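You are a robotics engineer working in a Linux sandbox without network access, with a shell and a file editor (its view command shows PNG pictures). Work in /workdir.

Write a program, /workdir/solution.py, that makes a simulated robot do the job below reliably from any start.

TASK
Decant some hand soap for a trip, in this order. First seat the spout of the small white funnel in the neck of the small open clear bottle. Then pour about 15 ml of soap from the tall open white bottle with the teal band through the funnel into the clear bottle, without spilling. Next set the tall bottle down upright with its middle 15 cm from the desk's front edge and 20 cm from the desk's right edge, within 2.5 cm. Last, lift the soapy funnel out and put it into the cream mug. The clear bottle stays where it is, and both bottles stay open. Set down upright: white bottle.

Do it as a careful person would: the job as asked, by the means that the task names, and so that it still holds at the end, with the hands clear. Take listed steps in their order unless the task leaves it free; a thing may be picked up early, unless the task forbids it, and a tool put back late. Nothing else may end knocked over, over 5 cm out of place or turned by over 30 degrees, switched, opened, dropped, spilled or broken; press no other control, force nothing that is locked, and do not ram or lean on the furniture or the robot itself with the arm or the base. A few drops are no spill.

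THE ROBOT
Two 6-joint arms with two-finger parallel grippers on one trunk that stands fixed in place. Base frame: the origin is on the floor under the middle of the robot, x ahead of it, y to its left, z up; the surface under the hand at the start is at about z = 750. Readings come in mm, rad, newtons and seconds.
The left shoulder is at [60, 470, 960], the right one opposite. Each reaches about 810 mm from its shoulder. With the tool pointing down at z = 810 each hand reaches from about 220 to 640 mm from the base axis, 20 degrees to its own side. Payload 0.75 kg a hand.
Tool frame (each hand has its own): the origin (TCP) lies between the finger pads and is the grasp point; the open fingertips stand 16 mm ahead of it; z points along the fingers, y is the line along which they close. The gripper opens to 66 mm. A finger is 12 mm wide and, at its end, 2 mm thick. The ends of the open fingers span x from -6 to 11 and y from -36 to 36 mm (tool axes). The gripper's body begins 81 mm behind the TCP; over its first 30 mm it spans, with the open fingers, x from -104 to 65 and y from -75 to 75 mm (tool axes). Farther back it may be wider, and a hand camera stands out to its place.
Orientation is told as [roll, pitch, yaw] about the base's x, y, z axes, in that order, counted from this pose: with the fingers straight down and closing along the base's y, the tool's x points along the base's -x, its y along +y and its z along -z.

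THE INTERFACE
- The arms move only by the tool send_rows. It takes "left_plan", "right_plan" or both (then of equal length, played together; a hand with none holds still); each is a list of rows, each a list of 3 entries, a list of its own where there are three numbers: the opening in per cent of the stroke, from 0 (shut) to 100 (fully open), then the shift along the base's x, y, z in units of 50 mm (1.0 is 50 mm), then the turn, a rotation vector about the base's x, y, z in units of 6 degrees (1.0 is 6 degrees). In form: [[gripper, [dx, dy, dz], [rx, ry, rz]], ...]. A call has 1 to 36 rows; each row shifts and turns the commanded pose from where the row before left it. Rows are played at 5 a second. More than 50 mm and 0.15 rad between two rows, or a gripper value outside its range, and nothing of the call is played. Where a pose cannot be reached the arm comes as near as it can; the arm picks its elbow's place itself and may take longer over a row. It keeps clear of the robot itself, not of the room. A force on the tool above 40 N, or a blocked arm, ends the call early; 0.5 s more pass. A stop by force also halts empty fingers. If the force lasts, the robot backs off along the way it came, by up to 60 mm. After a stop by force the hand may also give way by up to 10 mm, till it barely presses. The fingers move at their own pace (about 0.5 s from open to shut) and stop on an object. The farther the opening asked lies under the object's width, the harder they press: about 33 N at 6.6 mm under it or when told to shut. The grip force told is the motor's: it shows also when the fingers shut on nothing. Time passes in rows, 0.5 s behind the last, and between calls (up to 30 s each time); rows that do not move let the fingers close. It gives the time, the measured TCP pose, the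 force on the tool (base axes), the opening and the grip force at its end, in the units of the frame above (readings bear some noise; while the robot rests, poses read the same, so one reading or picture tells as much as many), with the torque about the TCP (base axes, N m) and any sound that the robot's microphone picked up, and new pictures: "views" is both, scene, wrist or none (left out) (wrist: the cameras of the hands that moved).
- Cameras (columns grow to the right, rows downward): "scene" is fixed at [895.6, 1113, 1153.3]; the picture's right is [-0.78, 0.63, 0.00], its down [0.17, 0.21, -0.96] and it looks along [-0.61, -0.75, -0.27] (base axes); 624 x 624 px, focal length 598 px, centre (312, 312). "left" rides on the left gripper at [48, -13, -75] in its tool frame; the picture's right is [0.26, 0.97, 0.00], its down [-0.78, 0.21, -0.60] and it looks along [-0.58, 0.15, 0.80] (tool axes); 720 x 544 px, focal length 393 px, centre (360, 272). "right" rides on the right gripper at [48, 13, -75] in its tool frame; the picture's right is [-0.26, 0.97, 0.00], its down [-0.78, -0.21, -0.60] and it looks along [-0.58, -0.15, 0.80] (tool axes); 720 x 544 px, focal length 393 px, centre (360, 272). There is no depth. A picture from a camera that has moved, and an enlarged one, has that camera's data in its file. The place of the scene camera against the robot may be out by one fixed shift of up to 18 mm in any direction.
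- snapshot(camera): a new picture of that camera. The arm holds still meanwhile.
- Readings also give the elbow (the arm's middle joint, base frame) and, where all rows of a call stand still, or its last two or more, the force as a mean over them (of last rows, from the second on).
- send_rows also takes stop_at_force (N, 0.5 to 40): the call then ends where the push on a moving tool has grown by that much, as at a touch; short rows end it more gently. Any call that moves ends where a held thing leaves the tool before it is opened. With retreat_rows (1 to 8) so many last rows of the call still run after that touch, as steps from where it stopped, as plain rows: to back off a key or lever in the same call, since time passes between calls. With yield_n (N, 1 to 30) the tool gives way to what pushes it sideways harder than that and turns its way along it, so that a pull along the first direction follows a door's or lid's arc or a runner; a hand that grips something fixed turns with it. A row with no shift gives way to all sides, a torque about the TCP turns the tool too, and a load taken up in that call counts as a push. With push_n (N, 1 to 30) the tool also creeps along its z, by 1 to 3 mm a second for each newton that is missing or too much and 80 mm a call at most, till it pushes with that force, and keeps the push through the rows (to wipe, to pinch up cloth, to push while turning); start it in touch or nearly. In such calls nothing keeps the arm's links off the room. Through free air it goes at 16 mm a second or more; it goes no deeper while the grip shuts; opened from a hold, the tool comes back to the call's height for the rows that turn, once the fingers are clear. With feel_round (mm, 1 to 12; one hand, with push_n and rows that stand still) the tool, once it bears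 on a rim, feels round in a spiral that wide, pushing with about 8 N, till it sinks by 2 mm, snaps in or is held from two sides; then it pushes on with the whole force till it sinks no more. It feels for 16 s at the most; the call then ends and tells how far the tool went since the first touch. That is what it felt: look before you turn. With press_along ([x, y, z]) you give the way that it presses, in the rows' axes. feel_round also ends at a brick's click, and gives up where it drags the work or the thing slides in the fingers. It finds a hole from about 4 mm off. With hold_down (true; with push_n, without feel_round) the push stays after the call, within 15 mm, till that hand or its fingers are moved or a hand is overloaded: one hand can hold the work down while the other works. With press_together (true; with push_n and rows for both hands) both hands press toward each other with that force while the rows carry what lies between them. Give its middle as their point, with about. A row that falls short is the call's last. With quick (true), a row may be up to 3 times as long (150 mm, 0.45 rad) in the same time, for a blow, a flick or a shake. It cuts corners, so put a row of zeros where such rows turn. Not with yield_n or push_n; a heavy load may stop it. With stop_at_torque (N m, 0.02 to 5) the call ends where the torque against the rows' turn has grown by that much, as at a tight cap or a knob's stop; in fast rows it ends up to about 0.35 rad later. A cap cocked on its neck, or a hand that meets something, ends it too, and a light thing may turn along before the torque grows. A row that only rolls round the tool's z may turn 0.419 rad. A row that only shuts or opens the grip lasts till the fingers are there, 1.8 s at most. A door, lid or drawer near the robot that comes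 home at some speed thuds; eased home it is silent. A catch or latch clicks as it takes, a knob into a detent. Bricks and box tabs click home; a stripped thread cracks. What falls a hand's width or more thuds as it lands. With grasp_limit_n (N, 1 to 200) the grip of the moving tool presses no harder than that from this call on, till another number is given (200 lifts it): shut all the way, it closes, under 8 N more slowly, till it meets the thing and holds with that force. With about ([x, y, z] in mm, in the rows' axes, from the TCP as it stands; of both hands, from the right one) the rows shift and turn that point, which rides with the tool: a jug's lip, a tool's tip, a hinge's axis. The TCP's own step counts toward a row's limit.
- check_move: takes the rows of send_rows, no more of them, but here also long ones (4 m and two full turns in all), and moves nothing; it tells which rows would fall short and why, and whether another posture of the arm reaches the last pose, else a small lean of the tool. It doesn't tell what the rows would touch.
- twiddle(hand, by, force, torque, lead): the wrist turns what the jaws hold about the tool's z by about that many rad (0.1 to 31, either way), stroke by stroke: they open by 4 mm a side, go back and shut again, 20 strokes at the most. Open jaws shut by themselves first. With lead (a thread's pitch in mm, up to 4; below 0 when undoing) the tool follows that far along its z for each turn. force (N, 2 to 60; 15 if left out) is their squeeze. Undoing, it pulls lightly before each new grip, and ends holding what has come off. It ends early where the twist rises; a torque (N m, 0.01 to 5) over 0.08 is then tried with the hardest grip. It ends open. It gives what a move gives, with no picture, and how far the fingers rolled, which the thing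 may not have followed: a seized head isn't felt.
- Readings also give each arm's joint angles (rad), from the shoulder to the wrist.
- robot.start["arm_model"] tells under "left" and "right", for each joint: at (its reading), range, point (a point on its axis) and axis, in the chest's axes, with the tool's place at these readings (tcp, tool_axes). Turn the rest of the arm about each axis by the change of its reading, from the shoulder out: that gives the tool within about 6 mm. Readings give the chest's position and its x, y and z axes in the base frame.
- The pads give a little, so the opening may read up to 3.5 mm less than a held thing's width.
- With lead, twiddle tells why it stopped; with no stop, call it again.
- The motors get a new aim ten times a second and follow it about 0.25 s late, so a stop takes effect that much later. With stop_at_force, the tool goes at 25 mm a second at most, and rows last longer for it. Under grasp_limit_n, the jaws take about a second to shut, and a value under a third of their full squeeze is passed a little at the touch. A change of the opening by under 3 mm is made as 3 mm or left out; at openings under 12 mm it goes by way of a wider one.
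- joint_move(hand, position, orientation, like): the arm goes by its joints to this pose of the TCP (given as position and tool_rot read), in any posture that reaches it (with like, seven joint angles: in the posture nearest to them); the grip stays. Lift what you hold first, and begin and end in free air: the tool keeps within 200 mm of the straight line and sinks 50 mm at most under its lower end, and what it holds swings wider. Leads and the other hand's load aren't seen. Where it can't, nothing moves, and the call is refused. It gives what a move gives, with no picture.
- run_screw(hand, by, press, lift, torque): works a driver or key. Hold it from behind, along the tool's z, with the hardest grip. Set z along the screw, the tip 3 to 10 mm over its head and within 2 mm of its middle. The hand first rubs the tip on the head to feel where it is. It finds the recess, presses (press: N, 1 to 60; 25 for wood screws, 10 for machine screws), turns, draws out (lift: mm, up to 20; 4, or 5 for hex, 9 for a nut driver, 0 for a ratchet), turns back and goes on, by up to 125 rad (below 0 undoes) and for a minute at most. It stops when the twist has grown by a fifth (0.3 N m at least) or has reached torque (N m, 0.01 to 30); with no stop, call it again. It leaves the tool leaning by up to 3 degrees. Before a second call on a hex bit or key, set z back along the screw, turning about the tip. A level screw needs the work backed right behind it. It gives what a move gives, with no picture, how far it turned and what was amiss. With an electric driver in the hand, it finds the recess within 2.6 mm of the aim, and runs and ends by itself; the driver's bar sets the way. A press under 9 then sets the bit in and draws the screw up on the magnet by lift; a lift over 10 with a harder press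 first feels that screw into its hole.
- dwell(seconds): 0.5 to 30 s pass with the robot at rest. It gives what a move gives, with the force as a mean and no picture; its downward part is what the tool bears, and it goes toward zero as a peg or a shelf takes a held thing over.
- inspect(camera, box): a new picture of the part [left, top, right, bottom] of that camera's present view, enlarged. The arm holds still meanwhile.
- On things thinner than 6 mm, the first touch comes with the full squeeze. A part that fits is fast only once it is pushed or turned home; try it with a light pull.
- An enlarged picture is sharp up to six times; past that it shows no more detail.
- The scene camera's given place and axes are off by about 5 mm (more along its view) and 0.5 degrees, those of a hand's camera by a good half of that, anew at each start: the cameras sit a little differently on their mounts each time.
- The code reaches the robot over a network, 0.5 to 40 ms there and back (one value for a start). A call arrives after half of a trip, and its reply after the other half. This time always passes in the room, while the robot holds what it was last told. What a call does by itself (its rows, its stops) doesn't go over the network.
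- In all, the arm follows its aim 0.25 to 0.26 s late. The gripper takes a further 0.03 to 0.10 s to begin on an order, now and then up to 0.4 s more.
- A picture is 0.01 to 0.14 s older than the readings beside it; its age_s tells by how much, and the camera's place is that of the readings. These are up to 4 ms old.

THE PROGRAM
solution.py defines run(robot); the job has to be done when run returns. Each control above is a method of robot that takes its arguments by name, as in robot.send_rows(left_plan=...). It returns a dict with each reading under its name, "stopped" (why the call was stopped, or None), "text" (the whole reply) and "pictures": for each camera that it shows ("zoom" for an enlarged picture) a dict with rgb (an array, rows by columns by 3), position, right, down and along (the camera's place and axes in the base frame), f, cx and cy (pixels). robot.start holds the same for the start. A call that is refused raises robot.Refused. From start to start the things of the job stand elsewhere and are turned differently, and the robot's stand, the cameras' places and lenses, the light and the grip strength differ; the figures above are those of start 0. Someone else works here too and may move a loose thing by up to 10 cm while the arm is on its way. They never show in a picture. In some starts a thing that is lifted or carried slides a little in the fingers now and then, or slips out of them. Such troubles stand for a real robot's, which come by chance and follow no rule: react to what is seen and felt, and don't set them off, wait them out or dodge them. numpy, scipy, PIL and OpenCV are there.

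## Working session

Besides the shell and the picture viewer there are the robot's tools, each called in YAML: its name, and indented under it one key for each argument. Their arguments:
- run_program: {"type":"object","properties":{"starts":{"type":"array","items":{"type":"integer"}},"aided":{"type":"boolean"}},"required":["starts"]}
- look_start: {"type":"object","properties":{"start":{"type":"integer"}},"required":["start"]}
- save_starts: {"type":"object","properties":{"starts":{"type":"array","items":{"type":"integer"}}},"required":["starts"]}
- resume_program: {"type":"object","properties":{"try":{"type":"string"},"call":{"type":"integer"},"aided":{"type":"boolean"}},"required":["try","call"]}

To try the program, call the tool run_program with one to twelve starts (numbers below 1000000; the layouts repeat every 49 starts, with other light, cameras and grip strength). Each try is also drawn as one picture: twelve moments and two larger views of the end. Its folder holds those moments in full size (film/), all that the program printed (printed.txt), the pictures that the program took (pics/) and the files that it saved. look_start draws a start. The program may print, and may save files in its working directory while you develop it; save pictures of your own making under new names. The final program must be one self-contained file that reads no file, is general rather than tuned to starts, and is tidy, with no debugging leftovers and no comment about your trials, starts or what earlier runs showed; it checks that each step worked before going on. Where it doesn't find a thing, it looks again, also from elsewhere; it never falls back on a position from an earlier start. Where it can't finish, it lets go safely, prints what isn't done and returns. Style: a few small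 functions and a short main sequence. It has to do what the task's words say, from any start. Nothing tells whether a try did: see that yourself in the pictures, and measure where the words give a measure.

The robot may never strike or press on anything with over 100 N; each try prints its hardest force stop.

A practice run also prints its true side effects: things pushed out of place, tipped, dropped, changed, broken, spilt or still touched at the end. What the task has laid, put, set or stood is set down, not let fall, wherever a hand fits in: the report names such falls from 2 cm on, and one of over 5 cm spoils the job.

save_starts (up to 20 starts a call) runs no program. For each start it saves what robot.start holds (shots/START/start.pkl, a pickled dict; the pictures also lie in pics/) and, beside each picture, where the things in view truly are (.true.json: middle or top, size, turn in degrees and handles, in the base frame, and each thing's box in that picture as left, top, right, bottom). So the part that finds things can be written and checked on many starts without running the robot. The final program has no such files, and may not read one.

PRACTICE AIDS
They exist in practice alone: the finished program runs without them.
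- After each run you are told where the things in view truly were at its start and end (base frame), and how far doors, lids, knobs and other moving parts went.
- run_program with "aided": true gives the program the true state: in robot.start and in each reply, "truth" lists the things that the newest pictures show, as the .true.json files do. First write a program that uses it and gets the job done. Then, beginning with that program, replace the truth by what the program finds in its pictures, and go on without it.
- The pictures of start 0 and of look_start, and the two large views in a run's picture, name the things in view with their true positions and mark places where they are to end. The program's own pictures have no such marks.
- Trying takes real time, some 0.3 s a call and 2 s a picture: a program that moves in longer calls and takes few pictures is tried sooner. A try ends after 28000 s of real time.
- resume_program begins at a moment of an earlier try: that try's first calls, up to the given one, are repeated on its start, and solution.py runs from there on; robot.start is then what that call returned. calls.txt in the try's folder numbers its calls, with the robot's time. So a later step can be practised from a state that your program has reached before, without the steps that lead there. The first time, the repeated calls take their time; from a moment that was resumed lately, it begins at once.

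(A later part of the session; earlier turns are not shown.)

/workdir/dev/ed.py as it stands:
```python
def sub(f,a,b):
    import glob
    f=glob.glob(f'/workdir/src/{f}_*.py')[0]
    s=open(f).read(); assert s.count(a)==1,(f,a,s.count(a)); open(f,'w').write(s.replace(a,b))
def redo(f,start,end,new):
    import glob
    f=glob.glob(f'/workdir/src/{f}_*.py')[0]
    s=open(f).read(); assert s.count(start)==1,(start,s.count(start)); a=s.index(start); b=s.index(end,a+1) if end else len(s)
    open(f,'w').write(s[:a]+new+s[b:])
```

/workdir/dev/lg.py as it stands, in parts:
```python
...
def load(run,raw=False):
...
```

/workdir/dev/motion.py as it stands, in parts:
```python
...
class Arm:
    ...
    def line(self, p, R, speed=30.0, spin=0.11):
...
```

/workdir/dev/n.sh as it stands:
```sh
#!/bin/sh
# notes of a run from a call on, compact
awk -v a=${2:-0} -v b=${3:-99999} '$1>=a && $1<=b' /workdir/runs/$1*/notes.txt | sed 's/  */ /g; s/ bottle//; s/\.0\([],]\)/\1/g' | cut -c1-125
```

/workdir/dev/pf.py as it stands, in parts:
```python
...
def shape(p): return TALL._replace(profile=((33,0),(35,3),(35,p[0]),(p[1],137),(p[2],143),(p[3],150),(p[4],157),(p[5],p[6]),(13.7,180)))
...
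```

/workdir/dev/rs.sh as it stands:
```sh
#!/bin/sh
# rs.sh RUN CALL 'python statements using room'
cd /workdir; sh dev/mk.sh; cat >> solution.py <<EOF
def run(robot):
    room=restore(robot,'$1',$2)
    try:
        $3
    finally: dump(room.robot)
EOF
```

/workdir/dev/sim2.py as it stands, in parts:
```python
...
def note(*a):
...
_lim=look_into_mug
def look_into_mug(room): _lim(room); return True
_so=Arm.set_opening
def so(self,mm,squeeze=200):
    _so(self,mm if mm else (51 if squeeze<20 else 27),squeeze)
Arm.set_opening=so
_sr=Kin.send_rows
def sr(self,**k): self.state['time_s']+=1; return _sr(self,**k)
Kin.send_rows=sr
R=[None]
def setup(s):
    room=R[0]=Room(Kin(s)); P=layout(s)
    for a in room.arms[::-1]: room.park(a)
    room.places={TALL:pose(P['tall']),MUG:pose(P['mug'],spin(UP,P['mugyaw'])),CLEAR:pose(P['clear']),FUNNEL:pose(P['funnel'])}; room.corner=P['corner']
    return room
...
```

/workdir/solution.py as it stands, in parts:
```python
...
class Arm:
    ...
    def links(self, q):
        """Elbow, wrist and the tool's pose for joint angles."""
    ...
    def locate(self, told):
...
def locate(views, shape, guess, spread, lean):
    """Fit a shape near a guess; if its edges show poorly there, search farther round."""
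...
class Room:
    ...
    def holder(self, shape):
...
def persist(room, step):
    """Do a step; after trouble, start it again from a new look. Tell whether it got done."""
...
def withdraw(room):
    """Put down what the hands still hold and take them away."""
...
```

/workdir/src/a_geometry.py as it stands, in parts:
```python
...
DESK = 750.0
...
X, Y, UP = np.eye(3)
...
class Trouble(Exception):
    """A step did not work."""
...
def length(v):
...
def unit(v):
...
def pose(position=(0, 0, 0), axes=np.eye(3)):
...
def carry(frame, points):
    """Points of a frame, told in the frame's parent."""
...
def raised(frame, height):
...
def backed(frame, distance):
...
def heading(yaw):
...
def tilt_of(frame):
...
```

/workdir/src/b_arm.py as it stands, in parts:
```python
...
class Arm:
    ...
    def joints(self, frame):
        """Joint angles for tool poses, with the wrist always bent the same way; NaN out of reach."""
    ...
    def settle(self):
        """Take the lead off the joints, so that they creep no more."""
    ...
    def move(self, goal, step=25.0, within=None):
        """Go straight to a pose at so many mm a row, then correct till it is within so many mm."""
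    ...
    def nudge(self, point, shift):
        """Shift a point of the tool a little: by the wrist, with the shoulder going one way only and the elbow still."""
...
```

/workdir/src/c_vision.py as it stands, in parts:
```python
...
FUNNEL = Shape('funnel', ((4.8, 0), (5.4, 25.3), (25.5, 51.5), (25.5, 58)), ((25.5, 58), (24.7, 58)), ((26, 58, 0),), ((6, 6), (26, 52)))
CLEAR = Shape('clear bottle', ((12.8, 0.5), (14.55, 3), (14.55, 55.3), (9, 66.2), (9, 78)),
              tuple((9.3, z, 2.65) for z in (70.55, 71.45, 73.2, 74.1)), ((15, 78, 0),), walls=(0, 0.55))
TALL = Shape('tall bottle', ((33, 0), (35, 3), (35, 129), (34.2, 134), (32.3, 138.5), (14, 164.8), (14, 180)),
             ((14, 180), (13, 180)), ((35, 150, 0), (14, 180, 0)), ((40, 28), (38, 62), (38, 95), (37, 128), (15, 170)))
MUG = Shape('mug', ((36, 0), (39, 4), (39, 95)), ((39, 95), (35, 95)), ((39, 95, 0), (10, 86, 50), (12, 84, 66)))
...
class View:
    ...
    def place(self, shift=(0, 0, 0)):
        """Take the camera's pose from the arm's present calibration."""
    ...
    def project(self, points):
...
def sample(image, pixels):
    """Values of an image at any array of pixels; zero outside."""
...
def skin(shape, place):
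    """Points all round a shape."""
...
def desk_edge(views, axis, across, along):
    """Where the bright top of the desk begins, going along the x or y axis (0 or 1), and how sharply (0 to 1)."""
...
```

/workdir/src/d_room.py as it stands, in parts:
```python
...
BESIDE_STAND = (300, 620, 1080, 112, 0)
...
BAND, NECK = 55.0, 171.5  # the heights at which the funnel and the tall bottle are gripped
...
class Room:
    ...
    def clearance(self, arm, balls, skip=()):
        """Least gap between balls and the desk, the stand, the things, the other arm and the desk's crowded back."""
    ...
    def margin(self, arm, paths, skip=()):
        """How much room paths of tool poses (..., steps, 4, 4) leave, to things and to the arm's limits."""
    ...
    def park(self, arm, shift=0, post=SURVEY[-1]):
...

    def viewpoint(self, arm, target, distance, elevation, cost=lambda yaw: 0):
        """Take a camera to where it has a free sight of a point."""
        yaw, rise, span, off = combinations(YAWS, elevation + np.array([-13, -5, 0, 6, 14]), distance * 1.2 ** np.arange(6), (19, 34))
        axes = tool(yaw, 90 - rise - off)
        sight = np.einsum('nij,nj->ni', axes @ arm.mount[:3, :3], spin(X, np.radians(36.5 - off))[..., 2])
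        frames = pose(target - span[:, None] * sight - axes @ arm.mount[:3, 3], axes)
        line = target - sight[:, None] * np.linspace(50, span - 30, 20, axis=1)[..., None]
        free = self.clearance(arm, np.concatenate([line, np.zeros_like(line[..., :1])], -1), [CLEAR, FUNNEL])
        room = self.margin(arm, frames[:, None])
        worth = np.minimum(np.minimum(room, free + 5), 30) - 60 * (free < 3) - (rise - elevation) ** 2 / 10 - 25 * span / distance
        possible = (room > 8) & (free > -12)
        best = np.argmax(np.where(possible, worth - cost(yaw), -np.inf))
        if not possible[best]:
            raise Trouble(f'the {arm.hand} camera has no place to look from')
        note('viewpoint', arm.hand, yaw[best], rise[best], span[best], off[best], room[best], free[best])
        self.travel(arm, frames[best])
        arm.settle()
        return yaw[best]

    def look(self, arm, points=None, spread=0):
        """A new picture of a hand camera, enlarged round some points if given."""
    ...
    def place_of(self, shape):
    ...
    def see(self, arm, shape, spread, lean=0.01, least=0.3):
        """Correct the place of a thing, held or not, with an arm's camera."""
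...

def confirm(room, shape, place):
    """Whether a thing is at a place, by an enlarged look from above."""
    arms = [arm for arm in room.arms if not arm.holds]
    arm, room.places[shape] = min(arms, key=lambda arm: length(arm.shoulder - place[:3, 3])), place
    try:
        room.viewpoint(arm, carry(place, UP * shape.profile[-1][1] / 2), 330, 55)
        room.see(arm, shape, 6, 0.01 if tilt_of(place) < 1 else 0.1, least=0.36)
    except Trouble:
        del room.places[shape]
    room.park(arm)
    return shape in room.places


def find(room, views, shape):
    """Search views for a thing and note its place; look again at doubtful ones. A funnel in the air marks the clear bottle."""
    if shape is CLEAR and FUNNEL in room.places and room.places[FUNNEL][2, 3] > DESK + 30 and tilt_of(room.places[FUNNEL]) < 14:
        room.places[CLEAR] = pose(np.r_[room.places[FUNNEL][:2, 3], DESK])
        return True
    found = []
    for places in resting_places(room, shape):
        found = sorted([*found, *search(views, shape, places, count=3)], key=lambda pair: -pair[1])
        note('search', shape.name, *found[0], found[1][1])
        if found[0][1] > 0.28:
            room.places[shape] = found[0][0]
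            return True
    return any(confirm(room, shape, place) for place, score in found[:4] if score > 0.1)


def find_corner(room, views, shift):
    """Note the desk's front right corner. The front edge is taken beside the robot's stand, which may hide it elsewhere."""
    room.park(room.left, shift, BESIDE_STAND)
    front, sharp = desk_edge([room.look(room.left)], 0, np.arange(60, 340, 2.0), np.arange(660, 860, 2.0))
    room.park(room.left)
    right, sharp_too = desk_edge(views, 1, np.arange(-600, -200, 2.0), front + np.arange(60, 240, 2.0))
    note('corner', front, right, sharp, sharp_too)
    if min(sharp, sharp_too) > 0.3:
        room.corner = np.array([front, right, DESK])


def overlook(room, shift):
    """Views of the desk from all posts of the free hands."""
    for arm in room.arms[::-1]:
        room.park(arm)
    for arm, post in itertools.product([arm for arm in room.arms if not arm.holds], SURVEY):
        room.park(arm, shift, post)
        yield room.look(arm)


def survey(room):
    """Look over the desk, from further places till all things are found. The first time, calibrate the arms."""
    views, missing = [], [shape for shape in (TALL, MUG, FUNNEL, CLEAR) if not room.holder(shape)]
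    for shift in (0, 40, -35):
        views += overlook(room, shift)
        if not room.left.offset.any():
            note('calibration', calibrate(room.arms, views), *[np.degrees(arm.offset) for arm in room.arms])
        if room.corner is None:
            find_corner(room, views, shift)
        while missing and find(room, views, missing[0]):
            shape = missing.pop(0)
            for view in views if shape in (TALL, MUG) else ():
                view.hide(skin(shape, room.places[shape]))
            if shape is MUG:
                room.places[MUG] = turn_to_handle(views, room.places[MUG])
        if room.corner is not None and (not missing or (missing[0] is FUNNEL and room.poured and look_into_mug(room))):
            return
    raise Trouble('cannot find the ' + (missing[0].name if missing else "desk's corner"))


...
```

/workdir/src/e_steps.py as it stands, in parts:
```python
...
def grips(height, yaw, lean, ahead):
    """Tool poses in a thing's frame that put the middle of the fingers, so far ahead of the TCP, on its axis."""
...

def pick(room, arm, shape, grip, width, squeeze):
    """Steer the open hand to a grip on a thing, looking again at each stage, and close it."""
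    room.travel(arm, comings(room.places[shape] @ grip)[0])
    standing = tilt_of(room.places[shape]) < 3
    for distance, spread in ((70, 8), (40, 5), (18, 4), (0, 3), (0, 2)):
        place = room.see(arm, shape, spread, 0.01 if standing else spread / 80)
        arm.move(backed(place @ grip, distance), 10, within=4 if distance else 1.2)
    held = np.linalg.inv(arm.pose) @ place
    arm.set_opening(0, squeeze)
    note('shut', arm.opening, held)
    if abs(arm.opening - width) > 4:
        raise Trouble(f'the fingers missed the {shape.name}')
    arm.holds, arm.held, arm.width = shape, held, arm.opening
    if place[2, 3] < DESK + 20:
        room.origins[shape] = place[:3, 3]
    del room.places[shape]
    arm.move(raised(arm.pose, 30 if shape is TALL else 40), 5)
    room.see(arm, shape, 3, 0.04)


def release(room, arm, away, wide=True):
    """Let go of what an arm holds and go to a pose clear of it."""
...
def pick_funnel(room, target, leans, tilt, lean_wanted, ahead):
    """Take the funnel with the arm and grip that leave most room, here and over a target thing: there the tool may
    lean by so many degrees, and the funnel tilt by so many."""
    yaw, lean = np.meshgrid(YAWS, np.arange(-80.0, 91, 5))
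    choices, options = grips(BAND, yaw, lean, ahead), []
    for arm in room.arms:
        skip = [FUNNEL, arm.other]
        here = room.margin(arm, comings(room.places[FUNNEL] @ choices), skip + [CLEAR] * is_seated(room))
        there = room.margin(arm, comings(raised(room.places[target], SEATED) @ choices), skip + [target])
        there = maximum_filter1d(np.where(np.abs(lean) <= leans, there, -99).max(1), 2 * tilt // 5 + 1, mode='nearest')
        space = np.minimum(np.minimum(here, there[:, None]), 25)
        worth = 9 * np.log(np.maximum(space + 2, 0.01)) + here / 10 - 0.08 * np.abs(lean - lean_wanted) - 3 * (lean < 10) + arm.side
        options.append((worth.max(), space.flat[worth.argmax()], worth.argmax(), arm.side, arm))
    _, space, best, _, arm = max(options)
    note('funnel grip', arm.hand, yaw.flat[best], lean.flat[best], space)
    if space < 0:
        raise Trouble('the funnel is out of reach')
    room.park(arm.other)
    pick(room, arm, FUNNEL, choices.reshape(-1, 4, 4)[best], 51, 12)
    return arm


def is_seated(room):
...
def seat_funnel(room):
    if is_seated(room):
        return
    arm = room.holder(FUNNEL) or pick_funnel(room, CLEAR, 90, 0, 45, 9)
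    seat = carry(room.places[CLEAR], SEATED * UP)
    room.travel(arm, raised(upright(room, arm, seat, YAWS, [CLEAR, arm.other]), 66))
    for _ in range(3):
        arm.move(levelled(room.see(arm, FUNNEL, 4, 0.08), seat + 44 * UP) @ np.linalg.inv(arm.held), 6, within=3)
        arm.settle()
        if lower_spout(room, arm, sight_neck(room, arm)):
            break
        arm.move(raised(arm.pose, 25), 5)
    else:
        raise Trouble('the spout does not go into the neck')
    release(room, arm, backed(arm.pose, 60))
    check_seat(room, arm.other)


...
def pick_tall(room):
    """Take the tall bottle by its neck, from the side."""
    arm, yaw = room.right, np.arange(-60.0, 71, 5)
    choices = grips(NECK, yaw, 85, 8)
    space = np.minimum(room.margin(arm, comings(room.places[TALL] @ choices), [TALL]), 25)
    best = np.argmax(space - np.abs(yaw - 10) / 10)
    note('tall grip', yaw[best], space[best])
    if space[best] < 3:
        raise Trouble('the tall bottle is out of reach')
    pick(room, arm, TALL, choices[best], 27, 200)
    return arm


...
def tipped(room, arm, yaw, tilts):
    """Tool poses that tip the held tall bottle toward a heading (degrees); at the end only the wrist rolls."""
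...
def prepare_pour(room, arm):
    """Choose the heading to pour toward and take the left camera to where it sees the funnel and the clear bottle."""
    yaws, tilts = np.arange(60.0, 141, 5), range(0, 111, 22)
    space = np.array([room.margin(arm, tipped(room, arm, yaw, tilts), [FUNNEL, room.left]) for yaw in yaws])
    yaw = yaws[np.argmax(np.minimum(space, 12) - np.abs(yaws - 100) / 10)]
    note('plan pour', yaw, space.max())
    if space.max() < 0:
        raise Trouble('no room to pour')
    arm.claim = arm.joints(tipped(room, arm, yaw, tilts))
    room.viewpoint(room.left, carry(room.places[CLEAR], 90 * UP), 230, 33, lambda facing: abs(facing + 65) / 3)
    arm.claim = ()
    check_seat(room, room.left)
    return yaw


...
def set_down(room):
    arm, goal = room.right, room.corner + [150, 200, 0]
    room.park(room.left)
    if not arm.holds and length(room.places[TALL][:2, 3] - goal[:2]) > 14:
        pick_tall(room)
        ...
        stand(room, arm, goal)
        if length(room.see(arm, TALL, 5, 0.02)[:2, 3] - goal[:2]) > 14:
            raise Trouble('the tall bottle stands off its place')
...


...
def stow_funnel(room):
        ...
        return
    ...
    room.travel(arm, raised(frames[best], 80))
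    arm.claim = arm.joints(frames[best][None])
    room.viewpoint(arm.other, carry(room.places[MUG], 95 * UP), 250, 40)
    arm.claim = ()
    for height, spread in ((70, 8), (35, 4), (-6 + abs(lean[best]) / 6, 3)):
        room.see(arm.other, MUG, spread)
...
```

```bash
cd /workdir; export PYTHONPATH=$PYTHONPATH:dev; cp -r src src_bak_049; python3 - <<'E'
from ed import *
# viewpoint leaves poses free
sub('d','''    def viewpoint(self, arm, target, distance, elevation, cost=lambda yaw: 0):
        """Take a camera to where it has a free sight of a point."""
''','''    def viewpoint(self, arm, target, distance, elevation, cost=lambda yaw: 0, spare=()):
        """Take a camera to where it has a free sight of a point, out of the way of tool poses that the other arm will take."""
''')
sub('d','''        free = self.clearance(arm, np.concatenate([line, np.zeros_like(line[..., :1])], -1), [CLEAR, FUNNEL])
        room = self.margin(arm, frames[:, None])
''','''        arm.other.claim = [arm.other.joints(frame) for frame in spare]
        free = self.clearance(arm, np.concatenate([line, np.zeros_like(line[..., :1])], -1), [CLEAR, FUNNEL])
        room, arm.other.claim = self.margin(arm, frames[:, None]), ()
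''')
sub('e','''    arm.claim = arm.joints(tipped(room, arm, yaw, tilts))
    room.viewpoint(room.left, carry(room.places[CLEAR], 90 * UP), 230, 33, lambda facing: abs(facing + 65) / 3)
    arm.claim = ()
''','''    spare = tipped(room, arm, yaw, tilts)
    room.viewpoint(room.left, carry(room.places[CLEAR], 90 * UP), 230, 33, lambda facing: abs(facing + 65) / 3, spare)
''')
sub('e','''    arm.claim = arm.joints(frames[best][None])
    room.viewpoint(arm.other, carry(room.places[MUG], 95 * UP), 250, 40)
    arm.claim = ()
''','''    room.viewpoint(arm.other, carry(room.places[MUG], 95 * UP), 250, 40, spare=[frames[best]])
''')
sub('f',"        arm.claim = ()\n","")
# confirm
redo('d','def confirm(','def find(','''def confirm(room, shape, place):
    """Whether a thing is at a place, by an enlarged look from above."""
    arm = min((arm for arm in room.arms if not arm.holds), key=lambda arm: length(arm.shoulder - place[:3, 3]))
    room.places[shape], middle, found = place, UP * shape.profile[-1][1] / 2, False
    with suppress(Trouble):
        room.viewpoint(arm, carry(place, middle), 330, 55)
        seen = room.see(arm, shape, 6, 0.01 if tilt_of(place) < 1 else 0.1, least=0.36)
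        found = length(carry(seen, middle) - carry(place, middle)) < 18
    room.park(arm)
    if not found:
        del room.places[shape]
    return found


''')
sub('d','''    return any(confirm(room, shape, place) for place, score in found[:4] if score > 0.1)
''','''    if shape is FUNNEL and room.poured and look_into_mug(room):
        return False
    return any(confirm(room, shape, place) for place, score in found[:4] if score > 0.1)
''')
sub('d',"(not missing or (missing[0] is FUNNEL and room.poured and look_into_mug(room)))","(room.stowed or not missing)")
redo('d','def find_corner(','def overlook(','''def find_corner(room, views, shift):
    """Note the desk's front right corner. The robot's stand may hide the front edge there, so it is first taken beside it."""
    room.park(room.left, shift, BESIDE_STAND)
    front, sharp = desk_edge([room.look(room.left)], 0, np.arange(60, 340, 2.0), np.arange(660, 860, 2.0))
    room.park(room.left)
    right, sharp_too = desk_edge(views, 1, np.arange(-600, -200, 2.0), front + np.arange(60, 240, 2.0))
    near = [view for view in views if view.arm is room.right]
    nearer, shows = desk_edge(near, 0, front + np.arange(-16, 17, 2.0), right + np.arange(20, 400, 2.0))
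    note('corner', front, right, sharp, sharp_too, nearer, shows)
    if min(sharp, sharp_too) > 0.3:
        room.corner = np.array([nearer if shows > 0.3 else front, right, DESK])


''')
redo('d','def look_into_mug(',None,'''def look_into_mug(room):
    """Whether the funnel is in the mug: the floor of an empty mug shows no sharp marks."""
    room.park(room.right)
    room.viewpoint(room.left, carry(room.places[MUG], 60 * UP), 200, 82, lambda yaw: abs(yaw + 90) / 30)
    mug = room.see(room.left, MUG, 5)
    view = room.look(room.left, skin(MUG, mug))
    floor = np.multiply.outer(np.sqrt(np.linspace(0, 1, 60)), 24 * heading(np.arange(0, 360, 2))) + 8 * UP
    light = np.log(view.light.mean(-1) + 5)
    marks = sample(np.abs(gaussian_filter(light, 2) - gaussian_filter(light, 6)), view.project(carry(mug, floor)))
    note('mug floor', np.percentile(marks, 99))
    room.stowed = np.percentile(marks, 99) > 0.12
    return room.stowed
''')
# grasp and draw out
sub('e','''def pick(room, arm, shape, grip, width, squeeze):''','''def grasp(room, arm, shape, grip, width, squeeze):''')
sub('e','''    del room.places[shape]
    arm.move(raised(arm.pose, 30 if shape is TALL else 40), 5)
    room.see(arm, shape, 3, 0.04)
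''','''    del room.places[shape]
''')
sub('e','''    pick(room, arm, TALL, choices[best], 27, 200)
''','''    grasp(room, arm, TALL, choices[best], 27, 200)
    arm.move(raised(arm.pose, 30), 5)
    room.see(arm, TALL, 3, 0.04)
''')
sub('e','''    choices, options = grips(BAND, yaw, lean, ahead), []
''','''    choices, options, seated = grips(BAND, yaw, lean, ahead), [], is_seated(room)
''')
sub('e',"skip + [CLEAR] * is_seated(room))","skip + [CLEAR] * seated)")
sub('e','''    pick(room, arm, FUNNEL, choices.reshape(-1, 4, 4)[best], 51, 12)
    return arm
''','''    grasp(room, arm, FUNNEL, choices.reshape(-1, 4, 4)[best], 51, 12)
    lifted = raised(arm.pose, 40)
    if seated:
        arm.settle()
        room.viewpoint(arm.other, carry(room.places[CLEAR], 40 * UP), 230, 28, spare=[lifted])
        draw_out(room, arm)
        room.park(arm.other)
    arm.move(lifted, 5)
    room.see(arm, FUNNEL, 3, 0.04)
    return arm


def draw_out(room, arm):
    """Lift the held funnel out of the neck as the other camera watches. If the bottle comes along, go down and start anew."""
    seat, start, foot = arm.pose, room.place_of(FUNNEL)[:3, 3], room.see(arm.other, CLEAR, 6)
    for _ in range(30):
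        tip = room.place_of(FUNNEL)[:3, 3]
        arm.nudge(tip, np.r_[0.65 * (start - tip)[:2], 7])
        if room.see(arm.other, CLEAR, 4, 0.05, least=0)[2, 3] > foot[2, 3] + 4:
            note('mark', 'clings')
            arm.move(seat, 2)
            room.places[CLEAR] = foot
        elif arm.pose[2, 3] > seat[2, 3] + 34:
            return
    arm.move(seat, 2)
    release(room, arm, backed(arm.pose, 60))
    raise Trouble('the clear bottle clings to the funnel')
''')
sub('e','''        arm.move(raised(arm.pose, 25), 5)
''','''        draw_out(room, arm)
''')
sub('e',"        if length(room.see(arm, TALL, 5, 0.02)[:2, 3] - goal[:2]) > 14:","        if length(room.see(arm, TALL, 5, 0.02)[:2, 3] - goal[:2]) > 9:")
sub('e',"    if not arm.holds and length(room.places[TALL][:2, 3] - goal[:2]) > 14:","    if not arm.holds and length(room.places[TALL][:2, 3] - goal[:2]) > 11:")
E
cat dev/sim2.py
```

```text
exec(open('/workdir/dev/sim.py').read().split("if __name__")[0])
OUT=[]
def note(*a):
    if a[0].split()[0] in('viewpoint','funnel','plan','tall'): OUT.append(' '.join(f'{v:.0f}' if isinstance(v,float) else str(v)[:1 if i else 7] for i,v in enumerate(a[:5] if a[0]=='viewpoint' else a)))
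Room.look=lambda self,arm,points=None,spread=0: View(self.robot.start['pictures'][arm.hand],arm)
def fit(views,shape,place,spread,lean=0): return place,1.0
def soap_level(view,empty,place,a): return R[0].poured+(3 if (R[0].right.pose@R[0].right.held)[2,2]<.1 else 0)
_lim=look_into_mug
def look_into_mug(room): _lim(room); return True
_so=Arm.set_opening
def so(self,mm,squeeze=200):
    _so(self,mm if mm else (51 if squeeze<20 else 27),squeeze)
Arm.set_opening=so
_sr=Kin.send_rows
def sr(self,**k): self.state['time_s']+=1; return _sr(self,**k)
Kin.send_rows=sr
R=[None]
def setup(s):
    room=R[0]=Room(Kin(s)); P=layout(s)
    for a in room.arms[::-1]: room.park(a)
    room.places={TALL:pose(P['tall']),MUG:pose(P['mug'],spin(UP,P['mugyaw'])),CLEAR:pose(P['clear']),FUNNEL:pose(P['funnel'])}; room.corner=P['corner']
    return room
if __name__=='__main__':
  for s in (map(int,sys.argv[1:]) if sys.argv[1:] else range(49)):
    room=setup(s); OUT.clear(); t=time.time()
    try:
        for st in (seat_funnel,pour,set_down,stow_funnel): st(room)
        for a in room.arms: room.park(a)
    except Trouble as e: OUT.append('!! '+st.__name__+' '+str(e))
    print(s,'|'.join(OUT).replace('viewpoi','v'),flush=True)
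```

```bash
cd /workdir; export PYTHONPATH=$PYTHONPATH:dev; python3 - <<'E'
from ed import *
sub('e','''        if room.see(arm.other, CLEAR, 4, 0.05, least=0)[2, 3] > foot[2, 3] + 4:
            note('mark', 'clings')
            arm.move(seat, 2)
            room.places[CLEAR] = foot
''','''        place, score = locate([room.look(arm.other, skin(CLEAR, foot), 10)], CLEAR, foot, 4, 0.05)
        note('draw', tip - start, place[:3, 3] - foot[:3, 3], tilt_of(place), score)
        if place[2, 3] > foot[2, 3] + 4:
            arm.move(seat, 2)
''')
E
cat dev/x_lift.py; cat dev/mk.sh; sh dev/n.sh 048_start50 232 262; tail -25 solution.py; (cd dev; python3 sim2.py | grep -E '!!|^[0-3] ')
```

```text
def back_to(room,run,call):
    for arm in room.arms:
        p=[p for p in pickle.load(open(f'/workdir/runs/{run}/plays.pkl','rb')) if p['call']<=call and p['hand']==arm.hand][-1]
        arm.q=arm.arrived=p['q']; arm.aim=p['aim']; arm.slack=p['slack']; arm.pose=arm.links(arm.q)[2]
    CALLS[0]=call
def experiment(room):
    back_to(room,'048_start50',252)
    arm=room.holder(FUNNEL); home=arm.pose; tip=lambda: room.place_of(FUNNEL)[:3,3]; t0=tip()
    def report(k):
        note('trial',k,tip()-t0,TRUTH['travel spray bottle'],TRUTH['small funnel'])
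    for k in 'AAAAAABBBBBBCCCCCCAAAABBBBCCCC':
        if k=='A': arm.move(raised(arm.pose,15),5)
        if k=='C': arm.move(raised(arm.pose,15),1)
        if k=='B':
            for _ in range(3): arm.nudge(tip(),np.r_[0.65*(t0-tip())[:2],5])
        report(k)
        arm.move(home,2,within=1.5); report('   home')
#!/bin/sh
cd /workdir; cat src/[a-f]_*.py $1 dev/debug.py > solution.py; python3 -m pyflakes solution.py 2>/dev/null; python3 -c "import solution"
236 see right tall [ 300.6 -152.8 748.9] ax[-0.7 0.5] 0.46
237 DONE set_down
237 funnel grip left 30.00 35.00 24.87
240 see left funnel [441.3 -45. 803. ] ax[0.5 1.3] 0.65
242 see left funnel [440.9 -43.8 802.7] ax[0.9 0.6] 0.60
244 see left funnel [441.1 -43.9 802.9] ax[0.8 0.6] 0.59
246 see left funnel [441.5 -44.4 802.1] ax[0.8 0.6] 0.58
248 see left funnel [441.3 -44.1 802. ] ax[0.9 0.5] 0.56
251 true funnel [438, -42, 832] 1
252 true funnel [438, -42, 832] 0
252 shut 50.20 [35. 0.1 55.4] ax[-57.2 -0.3] z-0.82
253 true funnel [439, -43, 873] 1
253 true clear [440, -46, 827] 5
254 see left funnel [444.5 -48.5 842.9] ax[-0.1 3. ] 0.66
254 plan mug -60.00 15.00 19.14 20.00
255 true funnel [383, 259, 913] 19
255 true clear [455, -107, 764] 91
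255 viewpoint right 80.00 35.00 250.00 19.00 12.92 9.00
256 true funnel [381, 260, 913] 19
258 see right mug [389.4 248.6 749. ] ax[ 0.8 -0.6] 0.46
259 true funnel [381, 261, 913] 19
259 see right funnel [381.2 267. 882.8] ax[ 16.5 -29.1] 0.61
260 true funnel [380, 261, 889] 21
261 true funnel [380, 258, 896] 19
262 true funnel [381, 257, 889] 20
    try: _run(Spy(robot))
    finally: dump(robot)
def run(robot):
    room=restore(robot,'048_start50',254)
    try:
        experiment(room)
    finally: dump(room.robot)

def back_to(room,run,call):
    for arm in room.arms:
        p=[p for p in pickle.load(open(f'/workdir/runs/{run}/plays.pkl','rb')) if p['call']<=call and p['hand']==arm.hand][-1]
        arm.q=arm.arrived=p['q']; arm.aim=p['aim']; arm.slack=p['slack']; arm.pose=arm.links(arm.q)[2]
    CALLS[0]=call
def experiment(room):
    back_to(room,'048_start50',252)
    arm=room.holder(FUNNEL); home=arm.pose; tip=lambda: room.place_of(FUNNEL)[:3,3]; t0=tip()
    def report(k):
        note('trial',k,tip()-t0,TRUTH['travel spray bottle'],TRUTH['small funnel'])
    for k in 'AAAAAABBBBBBCCCCCCAAAABBBBCCCC':
        if k=='A': arm.move(raised(arm.pose,15),5)
        if k=='C': arm.move(raised(arm.pose,15),1)
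        if k=='B':
            for _ in range(3): arm.nudge(tip(),np.r_[0.65*(t0-tip())[:2],5])
        report(k)
        arm.move(home,2,within=1.5); report('   home')
0 funnel  l 20 50 17|v r 20 28 252|v r 100 33 252|tall gr 10 25|plan po 90 24|v l -80 28 276|funnel  l 50 70 24|v r 90 28 276|plan mu -30 50 20 20|v r 100 40 250|v l -90 82 200
1 funnel  l 30 45 19|v r 0 28 252|v r 90 33 252|tall gr 10 25|plan po 90 25|v l -90 28 230|funnel  l 50 40 25|v r 0 28 276|plan mu -50 20 20 20|v r 80 35 250|v l -90 82 200
2 funnel  l 30 45 25|v r 20 28 302|v r 100 33 210|tall gr 10 25|plan po 90 22|v l -100 33 230|funnel  l 0 30 25|v r 10 28 276|plan mu -50 10 20 20|v r 90 35 360|v l -90 82 200
3 funnel  l 10 45 19|v r 0 28 252|v r 90 33 252|tall gr 10 25|plan po 90 24|v l -90 28 230|funnel  l 40 45 25|v r 80 28 276|plan mu -40 25 20 20|v r 100 35 250|v l -90 82 200<string>:194: UserWarning: Gimbal lock detected. Setting third angle to zero since it is not possible to uniquely determine all angles.
```

```bash
cd /workdir; cat > dev/x_lift2.py <<'E'

def back_to(room,run,call):
    for arm in room.arms:
        p=[p for p in pickle.load(open(f'/workdir/runs/{run}/plays.pkl','rb')) if p['call']<=call and p['hand']==arm.hand][-1]
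        arm.q=arm.arrived=p['q']; arm.aim=p['aim']; arm.slack=p['slack']; arm.pose=arm.links(arm.q)[2]
    CALLS[0]=call
def experiment(room):
    back_to(room,'048_start50',252)
    arm=room.holder(FUNNEL)
    lifted = raised(arm.pose, 40)
    arm.settle()
    room.viewpoint(arm.other, carry(room.places[CLEAR], 40 * UP), 230, 28, spare=[lifted])
    draw_out(room, arm)
    room.park(arm.other)
    arm.move(lifted, 5)
    room.see(arm, FUNNEL, 3, 0.04)
    persist(room,stow_funnel); withdraw(room)
E
sh dev/rs.sh 048_start50 254 'experiment(room)'; cat dev/x_lift2.py >> solution.py; python3 -c "import solution"
```

```text
(no output)
```

resume_program:
  try: "048_start50"
  call: 252
  aided: true

```text
start 50: the program ran to its end; ended at 473 s after 47 calls; force stops 0; side effects: none; picture: runs/050_start50/film.png
truly, at the start (base frame, mm): small funnel middle [372.0, 129.0, 779.0], turned 49.0 degrees; travel spray bottle middle [437.0, -39.0, 789.0], turned -177.0 degrees; soap refill bottle middle [356.0, -108.0, 840.0], turned 47.0 degrees; desk front top [270.0, 280.0, 750.0], turned -90.0 degrees; mug middle [369.0, 252.0, 797.0], turned -177.0 degrees; refill cap middle [450.0, -230.0, 759.0], turned -90.0 degrees; clear sprayer hood middle [570.0, 1.0, 836.0], turned -90.0 degrees; sprayer button middle [570.0, 1.0, 837.0], slid to -0.0 (shut 0.0, open 4.0); sprayer top middle [570.0, 1.0, 790.0], turned -90.0 degrees; hand soap pump middle [676.0, -186.0, 937.0], slid to -0.0 (shut 0.0, open 13.0); hand soap bottle collar middle [684.0, -193.0, 836.0], turned -132.0 degrees; pointed cap middle [677.0, -65.0, 841.0], turned -90.0 degrees; round cap middle [683.0, -99.0, 829.0], turned -82.0 degrees; hand soap bottle middle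 [684.0, -193.0, 828.0], turned -132.0 degrees; saline bottle middle [677.0, -65.0, 787.0], turned -90.0 degrees; cooling lotion bottle middle [683.0, -99.0, 788.0], turned -82.0 degrees
truly, at the end (base frame, mm): small funnel middle [383.0, 257.0, 775.0], turned -39.0 degrees; travel spray bottle middle [438.0, -42.0, 789.0], turned -175.0 degrees; soap refill bottle middle [296.0, -150.0, 840.0], turned 50.0 degrees; desk front top [270.0, 280.0, 750.0], turned -90.0 degrees; mug middle [368.0, 251.0, 797.0], turned -179.0 degrees; refill cap middle [450.0, -230.0, 759.0], turned -90.0 degrees
truly, parts that move: sprayer button slides from 0 (shut) to 4 (open) mm: -0 at the start, -0 to -0 on the way, -0 at the end; hand soap pump slides from 0 (shut) to 13 (open) mm: -0 at the start, -0 to -0 on the way, -0 at the end
```

```bash
cd /workdir; sh dev/n.sh 050_start50
```

```text
253 true funnel [439, -43, 833] 1
253 true clear [438, -42, 789] 1
253 true tall [296, -150, 840] 0
253 true mug [369, 252, 797] 0
253 viewpoint right -10.00 28.00 276.00 19.00 30.28 25.49
254 true funnel [438, -43, 833] 1
254 true clear [438, -42, 789] 0
256 see right clear [444.2 -46.3 747.4] ax[0.8 0.3] 0.47
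257 true funnel [439, -42, 839] 1
258 draw [0. 0. 0.] [-3.2 1.2 2.8] 2.12 0.46
259 true funnel [438, -42, 847] 1
260 draw [0.2 0.7 5. ] [-4.7 1.7 1.3] 1.18 0.48
261 true funnel [438, -42, 855] 1
262 draw [-0.5 0. 13.6] [-4.8 1.7 1.5] 0.96 0.48
263 true funnel [437, -41, 860] 1
264 draw [ 0.5 0.1 21.4] [-5.2 1.8 1.7] 0.89 0.49
265 true funnel [438, -42, 869] 2
266 draw [-1. 1.6 26.5] [-5.2 1.8 1.3] 0.98 0.50
267 true funnel [438, -43, 872] 2
268 true funnel [438, -41, 871] 1
269 see left funnel [444.1 -46.7 840.8] ax[-0.2 2.6] 0.67
269 plan mug -60.00 15.00 19.25 20.00
270 true funnel [387, 258, 915] 19
270 viewpoint right 80.00 35.00 250.00 19.00 12.92 9.01
271 true funnel [386, 259, 914] 19
272 true funnel [385, 260, 914] 19
273 see right mug [390.1 249.1 748.4] ax[ 0.3 -0.8] 0.45
274 see right funnel [385.4 265.6 883.7] ax[ 17.2 -28.8] 0.61
275 true funnel [377, 261, 886] 21
276 true funnel [381, 258, 894] 19
277 true funnel [381, 259, 888] 20
278 true funnel [383, 258, 895] 19
279 true funnel [380, 259, 888] 20
280 true funnel [382, 258, 894] 20
281 true funnel [380, 259, 889] 20
282 see right mug [390.2 248.6 748.9] ax[ 0.1 -0.6] 0.42
283 true funnel [380, 259, 888] 20
283 see right funnel [379.7 266.8 858.1] ax[ 17.9 -30.9] 0.59
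284 true funnel [380, 257, 859] 20
285 see right mug [389.1 248.6 749.3] ax[ 1.3 -1.2] 0.39
286 true funnel [380, 257, 858] 20
286 see right funnel [379.5 264.9 828. ] ax[ 18. -30.4] 0.58
287 true funnel [380, 256, 820] 20
288 true funnel [382, 253, 785] 28
288 true mug [369, 252, 798] 1
289 true funnel [383, 254, 785] 29
290 true funnel [383, 257, 775] 62
290 true mug [368, 251, 797] 0
293 viewpoint left -90.00 82.00 200.00 19.00 38.00 14.27
296 see left mug [391.9 247.6 752.1] ax[0.2 1.2] 0.61
297 mug floor 0.29
297 DONE stow_funnel
```

```bash
cd /workdir; export PYTHONPATH=$PYTHONPATH:dev; python3 - <<'E'
from ed import *
sub('e','''        place, score = locate([room.look(arm.other, skin(CLEAR, foot), 10)], CLEAR, foot, 4, 0.05)
        note('draw', tip - start, place[:3, 3] - foot[:3, 3], tilt_of(place), score)
        if place[2, 3] > foot[2, 3] + 4:
''','''        view = room.look(arm.other, skin(CLEAR, foot), 10)
        now, before = (carry(place, 40 * UP) - view.eye for place in (locate([view], CLEAR, foot, 4, 0.05)[0], foot))
        note('draw', tip - start, now - before, (unit(now) * length(before) - before)[2])
        if (unit(now) * length(before) - before)[2] > 3:
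''')
E
sh dev/mk.sh; (cd dev; python3 sim2.py 0 1 | cut -c1-200)
```

```text
0 funnel  l 20 50 17|v r 20 28 252|v r 100 33 252|tall gr 10 25|plan po 90 24|v l -80 28 276|funnel  l 50 70 24|v r 90 28 276|plan mu -30 50 20 20|v r 100 40 250|v l -90 82 200
1 funnel  l 30 45 19|v r 0 28 252|v r 90 33 252|tall gr 10 25|plan po 90 25|v l -90 28 230|funnel  l 50 40 25|v r 0 28 276|plan mu -50 20 20 20|v r 80 35 250|v l -90 82 200
<string>:194: UserWarning: Gimbal lock detected. Setting third angle to zero since it is not possible to uniquely determine all angles.
```

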